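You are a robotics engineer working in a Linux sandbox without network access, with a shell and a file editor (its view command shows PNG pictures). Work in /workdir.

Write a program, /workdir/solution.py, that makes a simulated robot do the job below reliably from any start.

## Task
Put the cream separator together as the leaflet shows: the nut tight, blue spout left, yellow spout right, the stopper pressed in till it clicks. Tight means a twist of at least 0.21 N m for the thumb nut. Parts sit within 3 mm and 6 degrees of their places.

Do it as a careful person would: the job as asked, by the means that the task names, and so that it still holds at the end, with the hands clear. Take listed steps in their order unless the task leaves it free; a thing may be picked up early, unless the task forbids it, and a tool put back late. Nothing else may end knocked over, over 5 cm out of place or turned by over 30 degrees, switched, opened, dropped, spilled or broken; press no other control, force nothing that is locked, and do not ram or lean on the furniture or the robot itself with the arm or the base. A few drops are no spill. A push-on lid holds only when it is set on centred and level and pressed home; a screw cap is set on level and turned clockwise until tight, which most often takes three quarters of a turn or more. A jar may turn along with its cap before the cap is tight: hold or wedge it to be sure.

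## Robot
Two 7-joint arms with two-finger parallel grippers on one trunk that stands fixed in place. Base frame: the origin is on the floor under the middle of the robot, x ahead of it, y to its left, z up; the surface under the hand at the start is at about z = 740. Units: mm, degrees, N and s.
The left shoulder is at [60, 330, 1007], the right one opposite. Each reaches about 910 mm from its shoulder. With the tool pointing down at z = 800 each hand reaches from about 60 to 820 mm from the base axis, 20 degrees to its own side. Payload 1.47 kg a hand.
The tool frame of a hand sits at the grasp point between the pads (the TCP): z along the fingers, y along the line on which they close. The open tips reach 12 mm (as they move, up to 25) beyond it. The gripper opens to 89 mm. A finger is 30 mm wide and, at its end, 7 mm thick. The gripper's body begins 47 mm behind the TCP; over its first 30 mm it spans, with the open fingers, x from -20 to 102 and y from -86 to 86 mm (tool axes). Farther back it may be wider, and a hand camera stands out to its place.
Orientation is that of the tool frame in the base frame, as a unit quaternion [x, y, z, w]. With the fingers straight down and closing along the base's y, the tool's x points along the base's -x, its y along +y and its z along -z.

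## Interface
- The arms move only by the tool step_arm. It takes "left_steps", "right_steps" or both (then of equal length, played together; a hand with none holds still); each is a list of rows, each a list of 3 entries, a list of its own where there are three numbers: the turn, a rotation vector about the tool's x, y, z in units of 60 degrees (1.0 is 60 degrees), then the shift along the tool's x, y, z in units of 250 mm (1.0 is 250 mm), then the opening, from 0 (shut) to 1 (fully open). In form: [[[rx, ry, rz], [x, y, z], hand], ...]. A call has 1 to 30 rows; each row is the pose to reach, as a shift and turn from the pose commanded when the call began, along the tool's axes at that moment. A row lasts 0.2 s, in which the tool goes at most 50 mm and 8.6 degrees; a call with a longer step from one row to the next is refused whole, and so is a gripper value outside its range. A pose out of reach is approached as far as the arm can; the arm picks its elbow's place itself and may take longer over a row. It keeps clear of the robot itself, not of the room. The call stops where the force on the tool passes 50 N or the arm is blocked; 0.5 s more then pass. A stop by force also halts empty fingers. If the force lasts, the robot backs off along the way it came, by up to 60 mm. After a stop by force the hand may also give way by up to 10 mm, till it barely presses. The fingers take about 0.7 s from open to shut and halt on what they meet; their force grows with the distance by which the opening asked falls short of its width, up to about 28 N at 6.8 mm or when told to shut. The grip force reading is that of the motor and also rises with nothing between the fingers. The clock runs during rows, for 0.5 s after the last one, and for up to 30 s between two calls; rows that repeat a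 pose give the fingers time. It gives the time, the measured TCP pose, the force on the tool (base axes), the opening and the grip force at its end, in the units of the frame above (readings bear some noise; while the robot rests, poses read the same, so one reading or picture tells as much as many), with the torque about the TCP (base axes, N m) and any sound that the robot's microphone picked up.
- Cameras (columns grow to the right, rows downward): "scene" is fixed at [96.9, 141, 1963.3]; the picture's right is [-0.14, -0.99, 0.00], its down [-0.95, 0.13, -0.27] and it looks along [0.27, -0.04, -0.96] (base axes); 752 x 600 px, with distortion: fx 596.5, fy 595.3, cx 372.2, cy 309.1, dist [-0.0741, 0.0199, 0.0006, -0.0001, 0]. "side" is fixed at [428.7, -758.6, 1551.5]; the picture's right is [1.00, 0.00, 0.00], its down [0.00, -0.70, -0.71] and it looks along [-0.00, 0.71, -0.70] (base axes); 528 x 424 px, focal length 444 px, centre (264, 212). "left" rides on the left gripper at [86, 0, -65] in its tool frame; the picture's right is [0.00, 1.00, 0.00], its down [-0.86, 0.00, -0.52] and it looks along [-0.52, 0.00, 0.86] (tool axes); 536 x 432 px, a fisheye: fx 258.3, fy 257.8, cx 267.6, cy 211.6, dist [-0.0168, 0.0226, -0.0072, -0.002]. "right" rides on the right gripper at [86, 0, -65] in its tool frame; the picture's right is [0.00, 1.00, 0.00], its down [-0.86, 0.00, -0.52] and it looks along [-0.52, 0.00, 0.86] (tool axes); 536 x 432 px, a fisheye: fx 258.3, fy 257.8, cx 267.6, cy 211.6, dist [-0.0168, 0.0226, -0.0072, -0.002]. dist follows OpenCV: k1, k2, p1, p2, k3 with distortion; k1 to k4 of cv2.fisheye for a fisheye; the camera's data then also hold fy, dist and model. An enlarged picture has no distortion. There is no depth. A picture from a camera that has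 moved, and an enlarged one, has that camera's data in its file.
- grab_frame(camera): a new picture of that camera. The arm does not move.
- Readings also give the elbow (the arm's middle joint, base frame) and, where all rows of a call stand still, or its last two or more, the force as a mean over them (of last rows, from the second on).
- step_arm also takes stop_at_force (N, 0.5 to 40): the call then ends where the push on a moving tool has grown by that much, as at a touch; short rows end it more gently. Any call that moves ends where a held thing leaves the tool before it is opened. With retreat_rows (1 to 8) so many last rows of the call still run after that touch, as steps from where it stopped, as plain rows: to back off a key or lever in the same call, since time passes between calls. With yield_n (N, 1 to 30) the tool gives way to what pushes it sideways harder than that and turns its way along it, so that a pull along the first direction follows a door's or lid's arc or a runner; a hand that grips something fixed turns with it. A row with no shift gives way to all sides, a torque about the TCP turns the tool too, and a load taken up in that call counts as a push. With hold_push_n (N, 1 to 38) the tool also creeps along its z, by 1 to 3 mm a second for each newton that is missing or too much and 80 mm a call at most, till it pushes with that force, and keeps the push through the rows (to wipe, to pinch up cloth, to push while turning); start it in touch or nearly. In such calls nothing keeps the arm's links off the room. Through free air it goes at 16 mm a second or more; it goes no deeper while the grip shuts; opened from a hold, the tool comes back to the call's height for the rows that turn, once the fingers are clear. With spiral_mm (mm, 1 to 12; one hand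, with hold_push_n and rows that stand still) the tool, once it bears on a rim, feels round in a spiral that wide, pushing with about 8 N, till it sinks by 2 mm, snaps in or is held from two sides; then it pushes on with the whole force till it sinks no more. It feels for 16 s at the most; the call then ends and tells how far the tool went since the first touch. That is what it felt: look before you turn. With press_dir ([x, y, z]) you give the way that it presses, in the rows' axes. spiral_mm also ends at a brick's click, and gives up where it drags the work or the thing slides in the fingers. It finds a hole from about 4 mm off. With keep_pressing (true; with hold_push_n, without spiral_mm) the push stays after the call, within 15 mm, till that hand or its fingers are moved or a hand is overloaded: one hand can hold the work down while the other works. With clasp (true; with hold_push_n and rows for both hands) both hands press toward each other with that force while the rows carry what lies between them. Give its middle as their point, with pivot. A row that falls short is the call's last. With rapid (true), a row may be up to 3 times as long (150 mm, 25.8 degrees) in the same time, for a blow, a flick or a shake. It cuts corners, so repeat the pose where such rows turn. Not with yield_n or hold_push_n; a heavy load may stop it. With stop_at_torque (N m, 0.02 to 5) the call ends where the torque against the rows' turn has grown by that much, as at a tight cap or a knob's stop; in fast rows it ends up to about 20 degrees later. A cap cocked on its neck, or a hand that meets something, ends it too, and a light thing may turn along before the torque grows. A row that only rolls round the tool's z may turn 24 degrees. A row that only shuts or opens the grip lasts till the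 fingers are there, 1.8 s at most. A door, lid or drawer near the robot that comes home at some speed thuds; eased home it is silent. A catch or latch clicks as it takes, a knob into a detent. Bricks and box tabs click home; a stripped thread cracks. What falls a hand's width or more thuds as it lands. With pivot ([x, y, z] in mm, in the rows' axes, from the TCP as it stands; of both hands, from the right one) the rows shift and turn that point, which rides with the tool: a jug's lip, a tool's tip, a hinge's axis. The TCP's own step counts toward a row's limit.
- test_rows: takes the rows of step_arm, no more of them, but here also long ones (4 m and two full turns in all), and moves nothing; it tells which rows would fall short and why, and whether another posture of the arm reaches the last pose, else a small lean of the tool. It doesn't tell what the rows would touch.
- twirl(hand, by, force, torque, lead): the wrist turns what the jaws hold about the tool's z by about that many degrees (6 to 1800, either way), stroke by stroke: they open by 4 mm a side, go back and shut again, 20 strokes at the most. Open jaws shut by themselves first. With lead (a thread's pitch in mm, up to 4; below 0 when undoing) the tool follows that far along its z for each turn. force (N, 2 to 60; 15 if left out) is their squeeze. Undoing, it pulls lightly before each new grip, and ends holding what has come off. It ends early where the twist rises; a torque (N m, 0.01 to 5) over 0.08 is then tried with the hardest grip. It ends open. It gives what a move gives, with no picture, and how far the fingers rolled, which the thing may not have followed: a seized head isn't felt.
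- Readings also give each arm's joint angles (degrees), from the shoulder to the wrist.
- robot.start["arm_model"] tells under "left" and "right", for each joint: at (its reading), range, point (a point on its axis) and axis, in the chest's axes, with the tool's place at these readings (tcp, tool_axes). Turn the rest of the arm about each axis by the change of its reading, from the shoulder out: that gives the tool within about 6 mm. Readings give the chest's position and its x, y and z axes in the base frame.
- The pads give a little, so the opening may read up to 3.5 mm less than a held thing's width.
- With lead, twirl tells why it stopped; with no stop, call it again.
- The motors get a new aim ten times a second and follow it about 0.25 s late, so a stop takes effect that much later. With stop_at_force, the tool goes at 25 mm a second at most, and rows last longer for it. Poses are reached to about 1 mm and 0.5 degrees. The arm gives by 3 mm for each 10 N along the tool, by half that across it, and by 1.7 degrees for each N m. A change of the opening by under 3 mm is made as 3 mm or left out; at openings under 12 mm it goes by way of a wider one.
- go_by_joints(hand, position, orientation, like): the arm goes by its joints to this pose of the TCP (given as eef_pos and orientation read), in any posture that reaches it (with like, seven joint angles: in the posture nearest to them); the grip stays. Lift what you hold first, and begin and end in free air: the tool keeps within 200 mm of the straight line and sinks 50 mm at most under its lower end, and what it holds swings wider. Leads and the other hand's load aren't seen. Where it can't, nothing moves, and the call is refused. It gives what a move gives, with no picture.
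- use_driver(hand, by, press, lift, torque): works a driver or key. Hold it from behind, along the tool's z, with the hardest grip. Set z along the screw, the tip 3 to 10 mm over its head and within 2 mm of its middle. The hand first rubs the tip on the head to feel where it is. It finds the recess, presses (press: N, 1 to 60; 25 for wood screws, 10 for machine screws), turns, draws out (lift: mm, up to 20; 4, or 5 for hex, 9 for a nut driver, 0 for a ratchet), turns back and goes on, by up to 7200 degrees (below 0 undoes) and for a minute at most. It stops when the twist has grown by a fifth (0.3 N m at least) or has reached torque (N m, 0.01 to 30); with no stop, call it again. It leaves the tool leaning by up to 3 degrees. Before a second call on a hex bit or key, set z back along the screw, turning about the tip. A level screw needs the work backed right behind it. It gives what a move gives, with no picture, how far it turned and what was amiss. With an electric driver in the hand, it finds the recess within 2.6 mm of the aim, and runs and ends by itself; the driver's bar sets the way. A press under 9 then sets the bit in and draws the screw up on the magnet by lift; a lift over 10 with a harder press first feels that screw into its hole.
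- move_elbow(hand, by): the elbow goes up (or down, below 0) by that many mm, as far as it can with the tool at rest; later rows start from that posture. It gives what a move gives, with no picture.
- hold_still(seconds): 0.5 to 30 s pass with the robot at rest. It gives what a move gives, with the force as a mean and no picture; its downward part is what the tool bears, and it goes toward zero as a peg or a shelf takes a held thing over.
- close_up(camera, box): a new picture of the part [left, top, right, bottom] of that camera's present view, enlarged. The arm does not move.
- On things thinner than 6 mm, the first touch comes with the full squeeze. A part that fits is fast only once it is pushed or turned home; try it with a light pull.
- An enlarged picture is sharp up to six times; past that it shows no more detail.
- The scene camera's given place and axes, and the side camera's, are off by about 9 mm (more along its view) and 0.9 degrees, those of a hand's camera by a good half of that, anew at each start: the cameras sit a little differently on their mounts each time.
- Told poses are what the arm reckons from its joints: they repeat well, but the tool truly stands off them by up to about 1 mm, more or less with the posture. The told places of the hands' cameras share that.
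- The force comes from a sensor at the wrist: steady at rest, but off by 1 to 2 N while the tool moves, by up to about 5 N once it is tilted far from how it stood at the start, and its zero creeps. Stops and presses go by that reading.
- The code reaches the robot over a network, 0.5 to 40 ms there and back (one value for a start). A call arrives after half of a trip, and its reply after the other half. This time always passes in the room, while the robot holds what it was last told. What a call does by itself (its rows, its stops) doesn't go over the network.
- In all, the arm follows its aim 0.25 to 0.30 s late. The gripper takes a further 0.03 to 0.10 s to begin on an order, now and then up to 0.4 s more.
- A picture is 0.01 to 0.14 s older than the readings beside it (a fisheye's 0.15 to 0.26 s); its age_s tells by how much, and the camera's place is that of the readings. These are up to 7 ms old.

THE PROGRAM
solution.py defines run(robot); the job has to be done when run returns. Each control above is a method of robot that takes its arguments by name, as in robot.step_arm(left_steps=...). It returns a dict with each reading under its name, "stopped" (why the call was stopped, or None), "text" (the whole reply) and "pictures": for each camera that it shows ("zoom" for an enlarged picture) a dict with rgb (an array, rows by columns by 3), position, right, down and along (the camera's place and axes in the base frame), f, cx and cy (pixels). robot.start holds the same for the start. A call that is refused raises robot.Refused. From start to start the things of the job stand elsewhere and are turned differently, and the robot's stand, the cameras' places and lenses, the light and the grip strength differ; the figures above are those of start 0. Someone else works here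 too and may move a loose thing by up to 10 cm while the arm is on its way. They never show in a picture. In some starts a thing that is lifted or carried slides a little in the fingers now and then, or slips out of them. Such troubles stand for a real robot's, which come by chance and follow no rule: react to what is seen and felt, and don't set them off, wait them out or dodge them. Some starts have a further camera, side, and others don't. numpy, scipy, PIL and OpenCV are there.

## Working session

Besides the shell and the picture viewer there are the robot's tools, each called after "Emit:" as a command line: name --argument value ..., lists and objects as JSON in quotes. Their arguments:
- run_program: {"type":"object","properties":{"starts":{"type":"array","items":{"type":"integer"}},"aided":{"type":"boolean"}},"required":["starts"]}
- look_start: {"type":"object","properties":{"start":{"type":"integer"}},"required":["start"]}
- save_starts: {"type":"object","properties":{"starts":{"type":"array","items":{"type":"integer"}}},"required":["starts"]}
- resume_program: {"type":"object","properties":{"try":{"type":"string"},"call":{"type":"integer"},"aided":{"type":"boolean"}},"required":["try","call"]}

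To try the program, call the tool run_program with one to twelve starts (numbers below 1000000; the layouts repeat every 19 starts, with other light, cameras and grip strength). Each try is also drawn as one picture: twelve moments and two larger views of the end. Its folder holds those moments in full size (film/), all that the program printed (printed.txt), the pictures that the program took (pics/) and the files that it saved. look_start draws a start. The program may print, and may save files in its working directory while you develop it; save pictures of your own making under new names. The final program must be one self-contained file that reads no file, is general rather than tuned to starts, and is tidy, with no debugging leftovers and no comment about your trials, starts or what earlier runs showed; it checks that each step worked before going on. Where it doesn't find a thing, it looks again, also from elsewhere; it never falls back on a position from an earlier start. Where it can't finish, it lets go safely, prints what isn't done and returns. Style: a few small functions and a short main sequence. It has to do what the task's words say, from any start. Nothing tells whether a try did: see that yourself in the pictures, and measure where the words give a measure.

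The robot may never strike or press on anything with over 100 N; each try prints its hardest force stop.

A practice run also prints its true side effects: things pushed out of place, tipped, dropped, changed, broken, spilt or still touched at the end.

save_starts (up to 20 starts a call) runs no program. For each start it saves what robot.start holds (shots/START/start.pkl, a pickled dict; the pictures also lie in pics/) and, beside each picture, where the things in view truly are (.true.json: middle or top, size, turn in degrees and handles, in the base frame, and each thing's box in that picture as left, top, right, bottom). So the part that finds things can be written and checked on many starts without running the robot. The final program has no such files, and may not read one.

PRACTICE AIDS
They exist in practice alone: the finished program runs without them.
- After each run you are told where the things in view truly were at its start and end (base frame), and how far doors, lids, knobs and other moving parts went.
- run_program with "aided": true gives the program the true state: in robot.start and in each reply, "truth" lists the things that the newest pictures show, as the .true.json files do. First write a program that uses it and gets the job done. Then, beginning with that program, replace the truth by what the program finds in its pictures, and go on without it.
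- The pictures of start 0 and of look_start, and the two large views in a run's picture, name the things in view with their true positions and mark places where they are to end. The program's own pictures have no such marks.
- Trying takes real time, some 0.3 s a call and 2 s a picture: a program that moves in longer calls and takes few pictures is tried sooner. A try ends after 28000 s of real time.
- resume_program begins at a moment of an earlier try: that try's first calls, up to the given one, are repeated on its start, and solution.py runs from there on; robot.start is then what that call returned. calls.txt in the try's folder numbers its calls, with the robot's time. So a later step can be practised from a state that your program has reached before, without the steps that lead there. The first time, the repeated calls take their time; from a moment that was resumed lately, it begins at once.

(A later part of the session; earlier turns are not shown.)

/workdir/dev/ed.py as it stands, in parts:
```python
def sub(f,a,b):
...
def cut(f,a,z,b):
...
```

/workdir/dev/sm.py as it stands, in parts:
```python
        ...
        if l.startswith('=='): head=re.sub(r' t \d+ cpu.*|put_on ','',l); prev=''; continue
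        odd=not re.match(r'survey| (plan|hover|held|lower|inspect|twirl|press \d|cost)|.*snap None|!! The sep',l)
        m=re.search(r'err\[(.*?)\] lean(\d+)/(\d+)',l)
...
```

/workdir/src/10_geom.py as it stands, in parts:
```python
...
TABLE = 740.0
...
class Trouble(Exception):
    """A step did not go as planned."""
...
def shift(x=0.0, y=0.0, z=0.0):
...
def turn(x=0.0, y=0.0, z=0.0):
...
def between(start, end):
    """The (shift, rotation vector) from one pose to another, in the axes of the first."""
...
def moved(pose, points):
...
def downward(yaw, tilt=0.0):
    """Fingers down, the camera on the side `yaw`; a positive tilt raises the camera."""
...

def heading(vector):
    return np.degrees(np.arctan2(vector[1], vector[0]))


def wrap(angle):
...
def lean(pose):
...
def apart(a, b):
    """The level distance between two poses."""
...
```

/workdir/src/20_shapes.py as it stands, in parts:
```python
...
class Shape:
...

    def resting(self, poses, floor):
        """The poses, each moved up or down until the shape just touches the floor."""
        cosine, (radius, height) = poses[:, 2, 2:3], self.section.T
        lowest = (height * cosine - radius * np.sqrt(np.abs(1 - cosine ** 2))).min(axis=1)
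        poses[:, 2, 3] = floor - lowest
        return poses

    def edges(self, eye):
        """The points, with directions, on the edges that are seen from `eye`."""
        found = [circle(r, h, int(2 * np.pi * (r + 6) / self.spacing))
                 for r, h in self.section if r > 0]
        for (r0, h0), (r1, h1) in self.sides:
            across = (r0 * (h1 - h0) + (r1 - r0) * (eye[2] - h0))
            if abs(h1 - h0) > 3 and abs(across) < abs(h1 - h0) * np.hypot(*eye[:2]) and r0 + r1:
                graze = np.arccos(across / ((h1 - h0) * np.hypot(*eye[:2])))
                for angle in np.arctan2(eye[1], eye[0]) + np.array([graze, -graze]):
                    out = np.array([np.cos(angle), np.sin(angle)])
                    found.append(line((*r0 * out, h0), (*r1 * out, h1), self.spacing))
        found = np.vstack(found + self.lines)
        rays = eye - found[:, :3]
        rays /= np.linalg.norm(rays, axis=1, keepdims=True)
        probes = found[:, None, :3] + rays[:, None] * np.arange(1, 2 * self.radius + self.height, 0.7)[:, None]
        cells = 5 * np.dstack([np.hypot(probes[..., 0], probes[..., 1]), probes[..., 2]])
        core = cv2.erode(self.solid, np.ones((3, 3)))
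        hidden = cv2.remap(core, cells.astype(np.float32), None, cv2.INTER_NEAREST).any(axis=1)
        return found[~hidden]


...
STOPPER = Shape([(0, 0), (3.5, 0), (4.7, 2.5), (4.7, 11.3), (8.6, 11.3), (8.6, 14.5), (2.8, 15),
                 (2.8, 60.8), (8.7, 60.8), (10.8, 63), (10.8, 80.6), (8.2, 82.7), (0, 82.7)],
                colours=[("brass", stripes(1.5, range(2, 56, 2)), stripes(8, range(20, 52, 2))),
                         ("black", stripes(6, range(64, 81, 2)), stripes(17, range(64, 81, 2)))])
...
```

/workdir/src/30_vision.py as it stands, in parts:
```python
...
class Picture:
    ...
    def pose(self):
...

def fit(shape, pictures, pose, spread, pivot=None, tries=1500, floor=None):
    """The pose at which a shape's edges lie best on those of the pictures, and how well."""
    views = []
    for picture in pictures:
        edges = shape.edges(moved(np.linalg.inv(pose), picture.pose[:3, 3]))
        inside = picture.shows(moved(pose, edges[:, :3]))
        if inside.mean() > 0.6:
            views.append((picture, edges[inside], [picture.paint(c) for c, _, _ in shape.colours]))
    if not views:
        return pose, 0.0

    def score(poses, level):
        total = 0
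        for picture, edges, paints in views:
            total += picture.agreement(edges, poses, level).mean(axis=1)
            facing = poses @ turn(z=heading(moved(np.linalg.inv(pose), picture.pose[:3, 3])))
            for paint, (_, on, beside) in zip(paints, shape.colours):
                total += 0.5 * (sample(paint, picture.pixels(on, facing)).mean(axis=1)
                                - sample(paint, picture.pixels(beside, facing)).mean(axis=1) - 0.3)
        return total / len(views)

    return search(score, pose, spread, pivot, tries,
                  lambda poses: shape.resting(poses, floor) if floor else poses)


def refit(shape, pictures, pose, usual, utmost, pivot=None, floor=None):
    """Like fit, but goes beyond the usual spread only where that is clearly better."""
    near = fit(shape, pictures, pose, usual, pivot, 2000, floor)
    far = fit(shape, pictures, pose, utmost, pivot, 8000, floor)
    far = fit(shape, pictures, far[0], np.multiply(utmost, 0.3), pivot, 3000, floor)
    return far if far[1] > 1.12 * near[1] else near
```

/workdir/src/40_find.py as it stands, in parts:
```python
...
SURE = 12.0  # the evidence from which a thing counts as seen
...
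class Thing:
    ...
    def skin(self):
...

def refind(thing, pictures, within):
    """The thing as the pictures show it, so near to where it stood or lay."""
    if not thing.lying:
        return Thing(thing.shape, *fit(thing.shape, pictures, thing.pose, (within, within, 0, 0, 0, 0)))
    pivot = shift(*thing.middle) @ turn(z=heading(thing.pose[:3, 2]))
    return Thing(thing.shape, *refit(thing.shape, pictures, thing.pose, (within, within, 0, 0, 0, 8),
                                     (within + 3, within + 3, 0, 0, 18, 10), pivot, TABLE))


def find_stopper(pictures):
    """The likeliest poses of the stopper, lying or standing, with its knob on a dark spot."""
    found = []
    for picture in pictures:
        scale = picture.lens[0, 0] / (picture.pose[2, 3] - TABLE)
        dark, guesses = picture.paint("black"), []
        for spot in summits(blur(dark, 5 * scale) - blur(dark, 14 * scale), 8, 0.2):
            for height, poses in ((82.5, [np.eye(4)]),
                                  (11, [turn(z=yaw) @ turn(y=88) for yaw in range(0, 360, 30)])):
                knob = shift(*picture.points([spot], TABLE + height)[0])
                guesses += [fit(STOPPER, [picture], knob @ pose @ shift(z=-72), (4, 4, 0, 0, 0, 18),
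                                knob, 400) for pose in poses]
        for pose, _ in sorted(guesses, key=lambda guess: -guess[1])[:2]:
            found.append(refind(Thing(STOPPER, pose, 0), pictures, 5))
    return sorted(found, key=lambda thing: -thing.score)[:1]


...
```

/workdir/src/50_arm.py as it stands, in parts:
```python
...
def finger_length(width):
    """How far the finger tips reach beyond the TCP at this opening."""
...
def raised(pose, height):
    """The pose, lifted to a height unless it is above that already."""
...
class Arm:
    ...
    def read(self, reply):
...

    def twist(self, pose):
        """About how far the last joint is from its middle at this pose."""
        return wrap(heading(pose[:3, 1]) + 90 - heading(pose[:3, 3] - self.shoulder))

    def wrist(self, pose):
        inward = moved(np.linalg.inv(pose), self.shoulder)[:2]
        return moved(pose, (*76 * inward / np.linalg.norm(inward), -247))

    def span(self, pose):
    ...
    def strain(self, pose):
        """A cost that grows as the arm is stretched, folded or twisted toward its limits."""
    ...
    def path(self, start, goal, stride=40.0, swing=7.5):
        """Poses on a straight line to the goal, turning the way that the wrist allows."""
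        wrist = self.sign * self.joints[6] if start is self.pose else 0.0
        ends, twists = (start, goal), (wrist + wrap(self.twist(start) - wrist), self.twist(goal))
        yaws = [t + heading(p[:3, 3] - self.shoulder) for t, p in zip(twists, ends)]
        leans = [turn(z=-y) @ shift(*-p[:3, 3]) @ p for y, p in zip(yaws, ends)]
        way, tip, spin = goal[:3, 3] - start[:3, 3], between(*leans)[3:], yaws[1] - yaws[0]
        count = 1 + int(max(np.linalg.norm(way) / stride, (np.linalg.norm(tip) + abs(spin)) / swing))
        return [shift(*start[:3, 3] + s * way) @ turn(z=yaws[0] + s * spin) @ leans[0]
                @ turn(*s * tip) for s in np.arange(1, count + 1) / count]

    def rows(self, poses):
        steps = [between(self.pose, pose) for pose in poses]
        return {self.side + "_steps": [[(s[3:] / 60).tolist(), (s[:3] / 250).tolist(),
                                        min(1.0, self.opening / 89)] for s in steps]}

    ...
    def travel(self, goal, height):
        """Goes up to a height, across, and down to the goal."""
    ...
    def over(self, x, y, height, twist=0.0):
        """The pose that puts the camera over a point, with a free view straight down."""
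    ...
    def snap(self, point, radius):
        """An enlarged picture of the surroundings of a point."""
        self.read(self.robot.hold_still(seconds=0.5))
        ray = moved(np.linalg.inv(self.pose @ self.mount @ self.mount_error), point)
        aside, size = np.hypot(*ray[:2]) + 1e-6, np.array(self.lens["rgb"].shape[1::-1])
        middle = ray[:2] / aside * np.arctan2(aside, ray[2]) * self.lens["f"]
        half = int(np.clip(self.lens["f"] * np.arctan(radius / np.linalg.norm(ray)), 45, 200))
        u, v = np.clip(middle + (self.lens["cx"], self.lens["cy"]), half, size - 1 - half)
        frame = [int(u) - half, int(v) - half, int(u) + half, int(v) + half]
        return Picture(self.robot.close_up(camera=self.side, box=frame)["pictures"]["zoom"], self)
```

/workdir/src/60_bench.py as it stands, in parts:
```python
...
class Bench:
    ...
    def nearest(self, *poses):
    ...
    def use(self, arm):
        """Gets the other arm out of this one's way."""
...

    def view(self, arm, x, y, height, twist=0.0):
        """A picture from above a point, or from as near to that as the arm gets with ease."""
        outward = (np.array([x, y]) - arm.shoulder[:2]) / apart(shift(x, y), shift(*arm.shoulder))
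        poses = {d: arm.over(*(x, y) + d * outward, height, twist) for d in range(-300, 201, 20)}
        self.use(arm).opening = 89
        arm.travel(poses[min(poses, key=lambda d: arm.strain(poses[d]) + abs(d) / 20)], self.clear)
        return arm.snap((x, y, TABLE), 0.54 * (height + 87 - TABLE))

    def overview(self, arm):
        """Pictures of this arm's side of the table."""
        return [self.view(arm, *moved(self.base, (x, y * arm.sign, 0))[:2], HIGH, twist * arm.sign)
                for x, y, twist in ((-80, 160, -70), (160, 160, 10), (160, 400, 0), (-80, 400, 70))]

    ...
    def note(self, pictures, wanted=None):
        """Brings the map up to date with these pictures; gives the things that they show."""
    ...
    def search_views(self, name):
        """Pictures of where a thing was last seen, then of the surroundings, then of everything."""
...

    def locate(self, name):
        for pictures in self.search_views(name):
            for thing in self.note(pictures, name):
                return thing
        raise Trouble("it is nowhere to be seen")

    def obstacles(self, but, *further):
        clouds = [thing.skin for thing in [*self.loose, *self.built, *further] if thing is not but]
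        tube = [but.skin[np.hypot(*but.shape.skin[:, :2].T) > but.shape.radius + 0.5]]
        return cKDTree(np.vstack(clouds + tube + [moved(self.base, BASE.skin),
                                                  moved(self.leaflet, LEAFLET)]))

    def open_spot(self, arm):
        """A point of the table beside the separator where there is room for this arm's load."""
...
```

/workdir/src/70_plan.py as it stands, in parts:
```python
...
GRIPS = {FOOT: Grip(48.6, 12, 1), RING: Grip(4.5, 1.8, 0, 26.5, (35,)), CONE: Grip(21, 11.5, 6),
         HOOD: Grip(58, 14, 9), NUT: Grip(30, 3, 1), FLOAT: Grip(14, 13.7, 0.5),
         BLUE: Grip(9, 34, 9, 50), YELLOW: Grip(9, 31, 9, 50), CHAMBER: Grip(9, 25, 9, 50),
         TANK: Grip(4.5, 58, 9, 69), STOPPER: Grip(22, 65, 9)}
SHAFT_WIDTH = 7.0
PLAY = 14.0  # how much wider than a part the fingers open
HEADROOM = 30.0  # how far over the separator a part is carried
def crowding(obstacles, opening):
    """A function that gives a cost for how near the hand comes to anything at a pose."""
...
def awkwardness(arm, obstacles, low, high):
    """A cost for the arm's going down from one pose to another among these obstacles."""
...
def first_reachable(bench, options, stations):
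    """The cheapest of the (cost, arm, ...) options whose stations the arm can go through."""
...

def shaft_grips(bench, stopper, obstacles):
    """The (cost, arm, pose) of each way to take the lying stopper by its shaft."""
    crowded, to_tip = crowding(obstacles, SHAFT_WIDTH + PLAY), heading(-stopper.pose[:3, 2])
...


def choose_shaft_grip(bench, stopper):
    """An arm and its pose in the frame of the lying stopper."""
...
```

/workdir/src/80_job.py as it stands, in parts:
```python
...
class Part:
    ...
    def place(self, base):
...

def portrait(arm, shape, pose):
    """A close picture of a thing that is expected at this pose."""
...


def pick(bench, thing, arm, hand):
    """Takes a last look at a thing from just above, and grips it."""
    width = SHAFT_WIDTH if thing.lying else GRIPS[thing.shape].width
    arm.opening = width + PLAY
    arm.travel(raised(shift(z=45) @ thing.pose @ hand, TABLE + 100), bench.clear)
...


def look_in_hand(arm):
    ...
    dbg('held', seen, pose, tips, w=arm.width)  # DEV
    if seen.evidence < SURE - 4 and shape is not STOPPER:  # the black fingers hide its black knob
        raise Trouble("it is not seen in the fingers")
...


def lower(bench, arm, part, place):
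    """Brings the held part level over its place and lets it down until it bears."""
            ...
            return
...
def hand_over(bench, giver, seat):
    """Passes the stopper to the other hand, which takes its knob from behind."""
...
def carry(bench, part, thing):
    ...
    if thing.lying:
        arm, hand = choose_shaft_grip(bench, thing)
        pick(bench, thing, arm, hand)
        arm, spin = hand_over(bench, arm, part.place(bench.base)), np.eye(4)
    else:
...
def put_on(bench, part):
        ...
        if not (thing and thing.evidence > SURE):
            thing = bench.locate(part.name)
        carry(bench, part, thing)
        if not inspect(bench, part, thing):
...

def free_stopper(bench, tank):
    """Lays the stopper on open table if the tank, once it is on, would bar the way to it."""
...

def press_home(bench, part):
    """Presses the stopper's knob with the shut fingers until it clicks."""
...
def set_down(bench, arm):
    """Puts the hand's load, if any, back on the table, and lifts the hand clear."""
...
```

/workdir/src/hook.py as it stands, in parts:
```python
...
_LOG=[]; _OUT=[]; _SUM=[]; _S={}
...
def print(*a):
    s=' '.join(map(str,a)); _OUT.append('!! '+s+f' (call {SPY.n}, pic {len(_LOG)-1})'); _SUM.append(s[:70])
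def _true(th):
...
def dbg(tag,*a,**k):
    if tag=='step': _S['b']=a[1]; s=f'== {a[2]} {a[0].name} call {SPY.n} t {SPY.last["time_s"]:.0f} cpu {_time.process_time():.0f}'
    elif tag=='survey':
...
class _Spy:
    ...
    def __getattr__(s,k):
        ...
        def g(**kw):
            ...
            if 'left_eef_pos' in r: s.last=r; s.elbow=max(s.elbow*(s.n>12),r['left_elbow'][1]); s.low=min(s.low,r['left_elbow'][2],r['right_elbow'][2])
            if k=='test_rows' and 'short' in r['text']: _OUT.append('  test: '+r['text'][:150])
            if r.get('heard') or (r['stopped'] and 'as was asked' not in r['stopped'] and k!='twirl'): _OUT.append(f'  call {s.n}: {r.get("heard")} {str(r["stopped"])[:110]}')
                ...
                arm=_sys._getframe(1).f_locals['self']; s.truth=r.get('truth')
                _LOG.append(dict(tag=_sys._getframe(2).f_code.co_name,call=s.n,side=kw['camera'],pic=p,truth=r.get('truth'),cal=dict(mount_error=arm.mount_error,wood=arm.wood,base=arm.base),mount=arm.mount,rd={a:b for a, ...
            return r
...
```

View /workdir/dev/a.png

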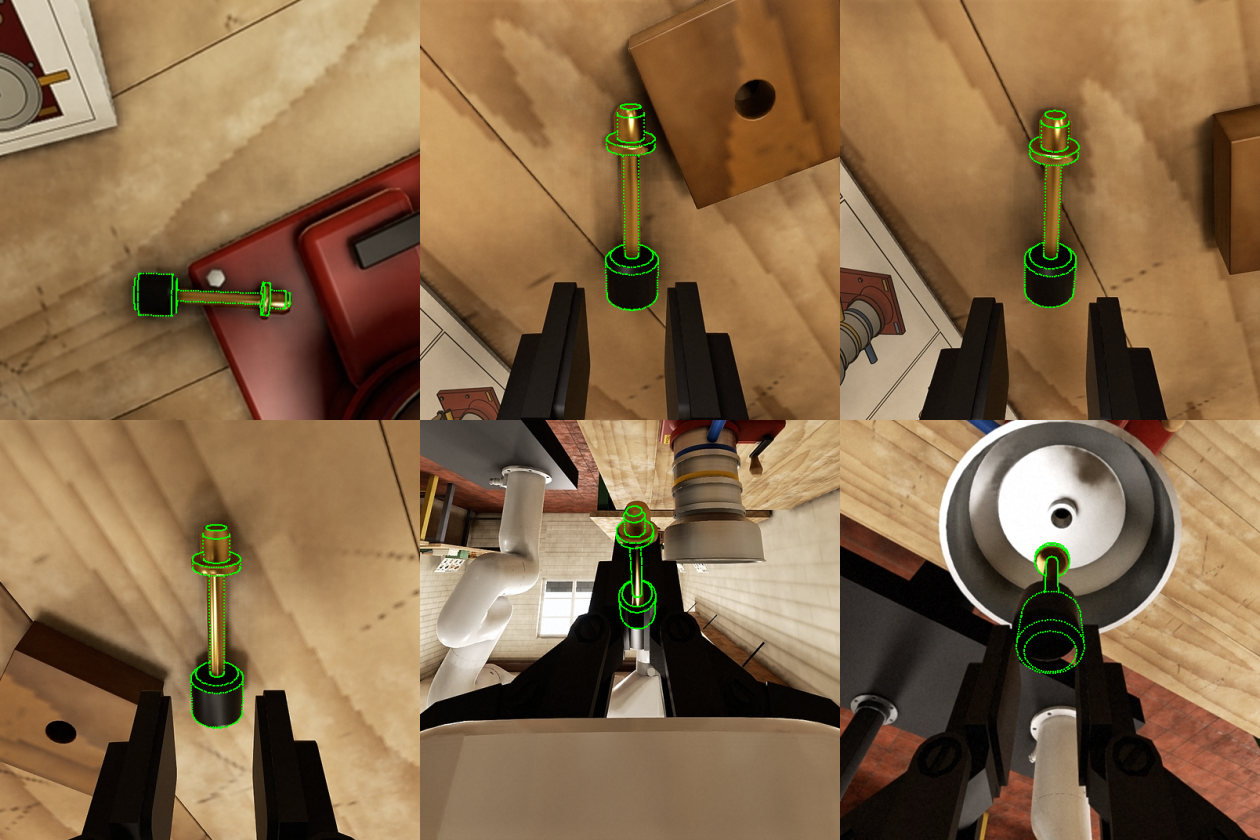

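```bash
cd /workdir/dev && python - <<'E'
from ed import *
cut('20_shapes.py','    def resting(','    def edges(','''    def on_table(self, poses):
        """The poses, each raised as far as the shape would reach into the table."""
        cosine, (radius, height) = poses[:, 2, 2:3], self.section.T
        lowest = (height * cosine - radius * np.sqrt(np.abs(1 - cosine ** 2))).min(axis=1)
        poses[:, 2, 3] = np.maximum(poses[:, 2, 3], TABLE - lowest)
        return poses

''')
sub('30_vision.py','tries=1500, floor=None):','tries=1500):')
sub('30_vision.py',''',
                  lambda poses: shape.resting(poses, floor) if floor else poses)''',', shape.on_table)')
sub('30_vision.py','pivot=None, floor=None):','pivot=None):')
for n in (2000,8000,3000): sub('30_vision.py',f'{n}, floor)',f'{n})')
cut('40_find.py','def refind(','def find_stopper(','''def refind(thing, pictures, within):
    """The thing as the pictures show it, so near to where it stood or lay."""
    spread = within, within, 0, 0, 0, 8 * thing.lying
    return Thing(thing.shape, *fit(thing.shape, pictures, thing.pose, spread, shift(*thing.middle)))


''')
cut('50_arm.py','    def twist(','    def wrist(','''    def bearing(self, pose):
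        """The direction in which the arm points at this pose."""
        return heading(moved(pose, (0, 0, -247)) - self.shoulder)

    def twist(self, pose):
        """About how far the last joint is from its middle at this pose."""
        return wrap(heading((turn(*-slant(pose)) @ pose)[:3, 0]) - self.bearing(pose))

''')
cut('50_arm.py','''        ends, twists = (start''','    def rows(','''        yaw = wrist + wrap(self.twist(start) - wrist) + self.bearing(start)
        spin = self.twist(goal) + self.bearing(goal) - yaw
        way, tip = goal[:3, 3] - start[:3, 3], slant(goal) - slant(start)
        count = 1 + int(max(np.linalg.norm(way) / stride, (np.linalg.norm(tip) + abs(spin)) / swing))
        return [shift(*start[:3, 3] + s * way) @ turn(*slant(start) + s * tip)
                @ downward(yaw + s * spin) for s in np.arange(1, count + 1) / count]

''')
sub('10_geom.py','def heading(','''def slant(pose):
    """The shortest turn that takes fingers pointing down to those of this pose."""
    across = np.cross(pose[:3, 2], (0, 0, 1))
    return across * (180 - lean(pose)) / (np.linalg.norm(across) + 1e-9)


def heading(''')
sub('50_arm.py','''pictures"]["zoom"], self)
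''','''pictures"]["zoom"], self)

    def portrait(self, shape, pose):
        """A close picture of a thing that is expected at this pose."""
        half = shape.height / 2
        return self.snap(moved(pose, (0, 0, half)), max(shape.radius, half) + 35)
''')
cut('60_bench.py','    def view(','    def overview(','''    def hover(self, arm, x, y, height, twist=0.0):
        """Brings a camera over a point, or as near to that as its arm gets with ease."""
        outward = (np.array([x, y]) - arm.shoulder[:2]) / apart(shift(x, y), shift(*arm.shoulder))
        poses = {d: arm.over(*(x, y) + d * outward, height, twist) for d in range(-300, 201, 20)}
        self.use(arm).opening = 89
        arm.travel(poses[min(poses, key=lambda d: arm.strain(poses[d]) + abs(d) / 20)], self.clear)
        return arm

    def view(self, arm, x, y, height, twist=0.0):
        return self.hover(arm, x, y, height, twist).snap((x, y, TABLE), 0.54 * (height + 87 - TABLE))

''')
cut('60_bench.py','    def locate(','    def obstacles(','''    def confirm(self, thing):
        """Looks at a find from two sides, which shows how it rests and whether it is real."""
        arm, middle = self.nearest(thing.pose, self.base), shift(*thing.middle)
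        sides = moved(middle @ turn(z=heading((middle - self.base)[:2, 3])), [(0, -80, 0), (0, 80, 0)])
        pictures = [self.hover(arm, x, y, self.clear + 15).portrait(thing.shape, thing.pose)
                    for x, y, _ in sides]
        before = thing.pose  # DEV
        thing.pose, thing.score = refit(thing.shape, pictures, thing.pose,
                                        (5, 5, 0, 0, 0, 6 * thing.lying),
                                        (10, 10, 16, 22, 22, 10 * thing.lying), middle)
        dbg('confirm', thing, before, middle)  # DEV
        return thing.evidence > SURE - 2

    def locate(self, name):
        for pictures in self.search_views(name):
            for thing in self.note(pictures, name):
                if self.confirm(thing):
                    return thing
                self.loose.remove(thing)
        raise Trouble("it is nowhere to be seen")

''')
cut('70_plan.py','def shaft_grips(',None,'''def lying_grips(bench, stopper, obstacles, holds):
    """The (cost, arm, pose, width) of each way to take the lying stopper."""
    to_tip = heading(-stopper.pose[:3, 2])
    for arm, (along, width), about, tilt in product(bench.arms, holds, (0, 180), GRIPS[STOPPER].tilts):
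        x, y, z = moved(stopper.pose, (0, 0, along))
        z = max(z - 6, TABLE + 2 + 15 * abs(np.sin(np.radians(tilt))))
        hand = shift(x, y, z) @ downward(to_tip + about, tilt) @ shift(z=-finger_length(width))
        cost = (crowding(obstacles, width + PLAY)(hand) + abs(tilt) / 4 + (along - 33) / 5
                + awkwardness(arm, obstacles, hand, raised(hand, TABLE + 100)))
        yield cost, arm, hand, width


def choose_lying_grip(bench, stopper, holds):
    """An arm, its pose in the frame of the lying stopper, and the width that it grips."""
    options = lying_grips(bench, stopper, bench.obstacles(stopper), holds)
    arm, hand, width = first_reachable(bench, options, lambda hand, _: [raised(hand, TABLE + 100), hand])
    dbg('plan', arm, hand)  # DEV
    return arm, np.linalg.inv(stopper.pose) @ hand, width


''')
sub('70_plan.py','SHAFT_WIDTH = 7.0\n','SHAFT, KNOB = [(33, 7), (38, 7), (43, 7)], [(72, 22), (79, 22)]  # from the stopper\'s tip, width\n')
cut('80_job.py','def portrait(','''    arm.opening = width + PLAY''','''def pick(bench, thing, arm, hand, width):
    """Takes a last look at a thing from just above, and grips it."""
''')
s=open('../src/80_job.py').read().replace('portrait(arm, ','arm.portrait('); open('../src/80_job.py','w').write(s)
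cut('80_job.py','''    if seen.evidence < SURE - 4 and''','def lower(','''    if seen.evidence > SURE - 3:
        arm.grasp = np.linalg.inv(seen.pose) @ arm.pose
    elif arm.width > 10 or shape is not STOPPER:  # fingers on the stopper's shaft may hide its knob
        raise Trouble("it is not seen in the fingers")


''')
sub('80_job.py','''        arm, hand = choose_shaft_grip(bench, thing)
        pick(bench, thing, arm, hand)
        arm, spin = hand_over(bench, arm,''','''        pick(bench, thing, *choose_lying_grip(bench, thing, SHAFT))
        arm, spin = hand_over(bench, bench.active,''')
sub('80_job.py','''        pick(bench, thing, arm, hand)
''','''        pick(bench, thing, arm, hand, GRIPS[part.shape].width)
''')
sub('80_job.py','''            thing = bench.locate(part.name)
''','''            thing = free_stopper(bench, part) if part.shape is STOPPER else bench.locate(part.name)
''')
cut('80_job.py','def free_stopper(','def press_home(','''def free_stopper(bench, part):
    """Finds the stopper; lays it on open table if its shaft is hard to get at with this part on."""
    stopper = bench.locate("tank stopper")
    obstacles = bench.obstacles(stopper, Thing(part.shape, part.place(bench.base), 0))
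    dbg('cost', min(cost for cost, *_ in lying_grips(bench, stopper, obstacles, SHAFT)))  # DEV
    if not stopper.lying or any(cost < 25 for cost, *_ in lying_grips(bench, stopper, obstacles, SHAFT)):
        return stopper
    pick(bench, stopper, *choose_lying_grip(bench, stopper, SHAFT + KNOB))
    arm = bench.active
    x, y, _ = bench.open_spot(arm)
    arm.taken_at = (shift(x, y, arm.pose[2, 3] + TABLE - stopper.skin[:, 2].min())
                    @ turn(z=-heading(arm.pose[:3, 0])) @ shift(*-arm.pose[:3, 3]) @ arm.pose)
    set_down(bench, arm)
    return bench.locate("tank stopper")


''')
sub('hook.py',"            if k=='test_rows' and","            if k=='step_arm' and 'short' in r['text']: _OUT.append(f'  call {s.n} short: '+r['text'][:200].replace('\\n',' '))\n            if k=='test_rows' and")
sub('hook.py',"                _LOG.append(","                if _S.pop('slip',0): _OUT.append('  lies '+' '.join(f\"{t['centre']} t{t['tilt']}\" for t in s.truth or [] if t['name']==_S['part']))\n                _LOG.append(")
sub('hook.py',"_SUM.append(s[:70])","_SUM.append(s[7:45]); _S['slip']='slipped' in s")
sub('hook.py',"_S['b']=a[1];","_S['b']=a[1]; _S['part']=a[0].name;")
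E
sed -i 's/(plan|hover/(plan|confirm|hover/' sm.py; ../src/mk.sh; cat > t4.py <<'E'
from off import *
a=Arm.__new__(Arm); a.sign=-1; a.shoulder=np.array([60,-330,1007.]); a.pose=None
s=shift(389,162,1103)@downward(170,20); g=shift(380,160,1103)@downward(-90,-50)
p=a.path(s,g); print(len(p),abs(p[-1]-g).max(),max(np.linalg.norm(between(x,y)[3:]) for x,y in zip([s]+p,p)),[round(a.span(x)) for x in p[::5]], slant(downward(10)))
E
python t4.py
```

```text
1260 solution.py
42 8.726647182655256e-10 6.113435755500834 [646, 620, 594, 567, 540, 514, 487, 462, 437] [-0. -0.  0.]
```

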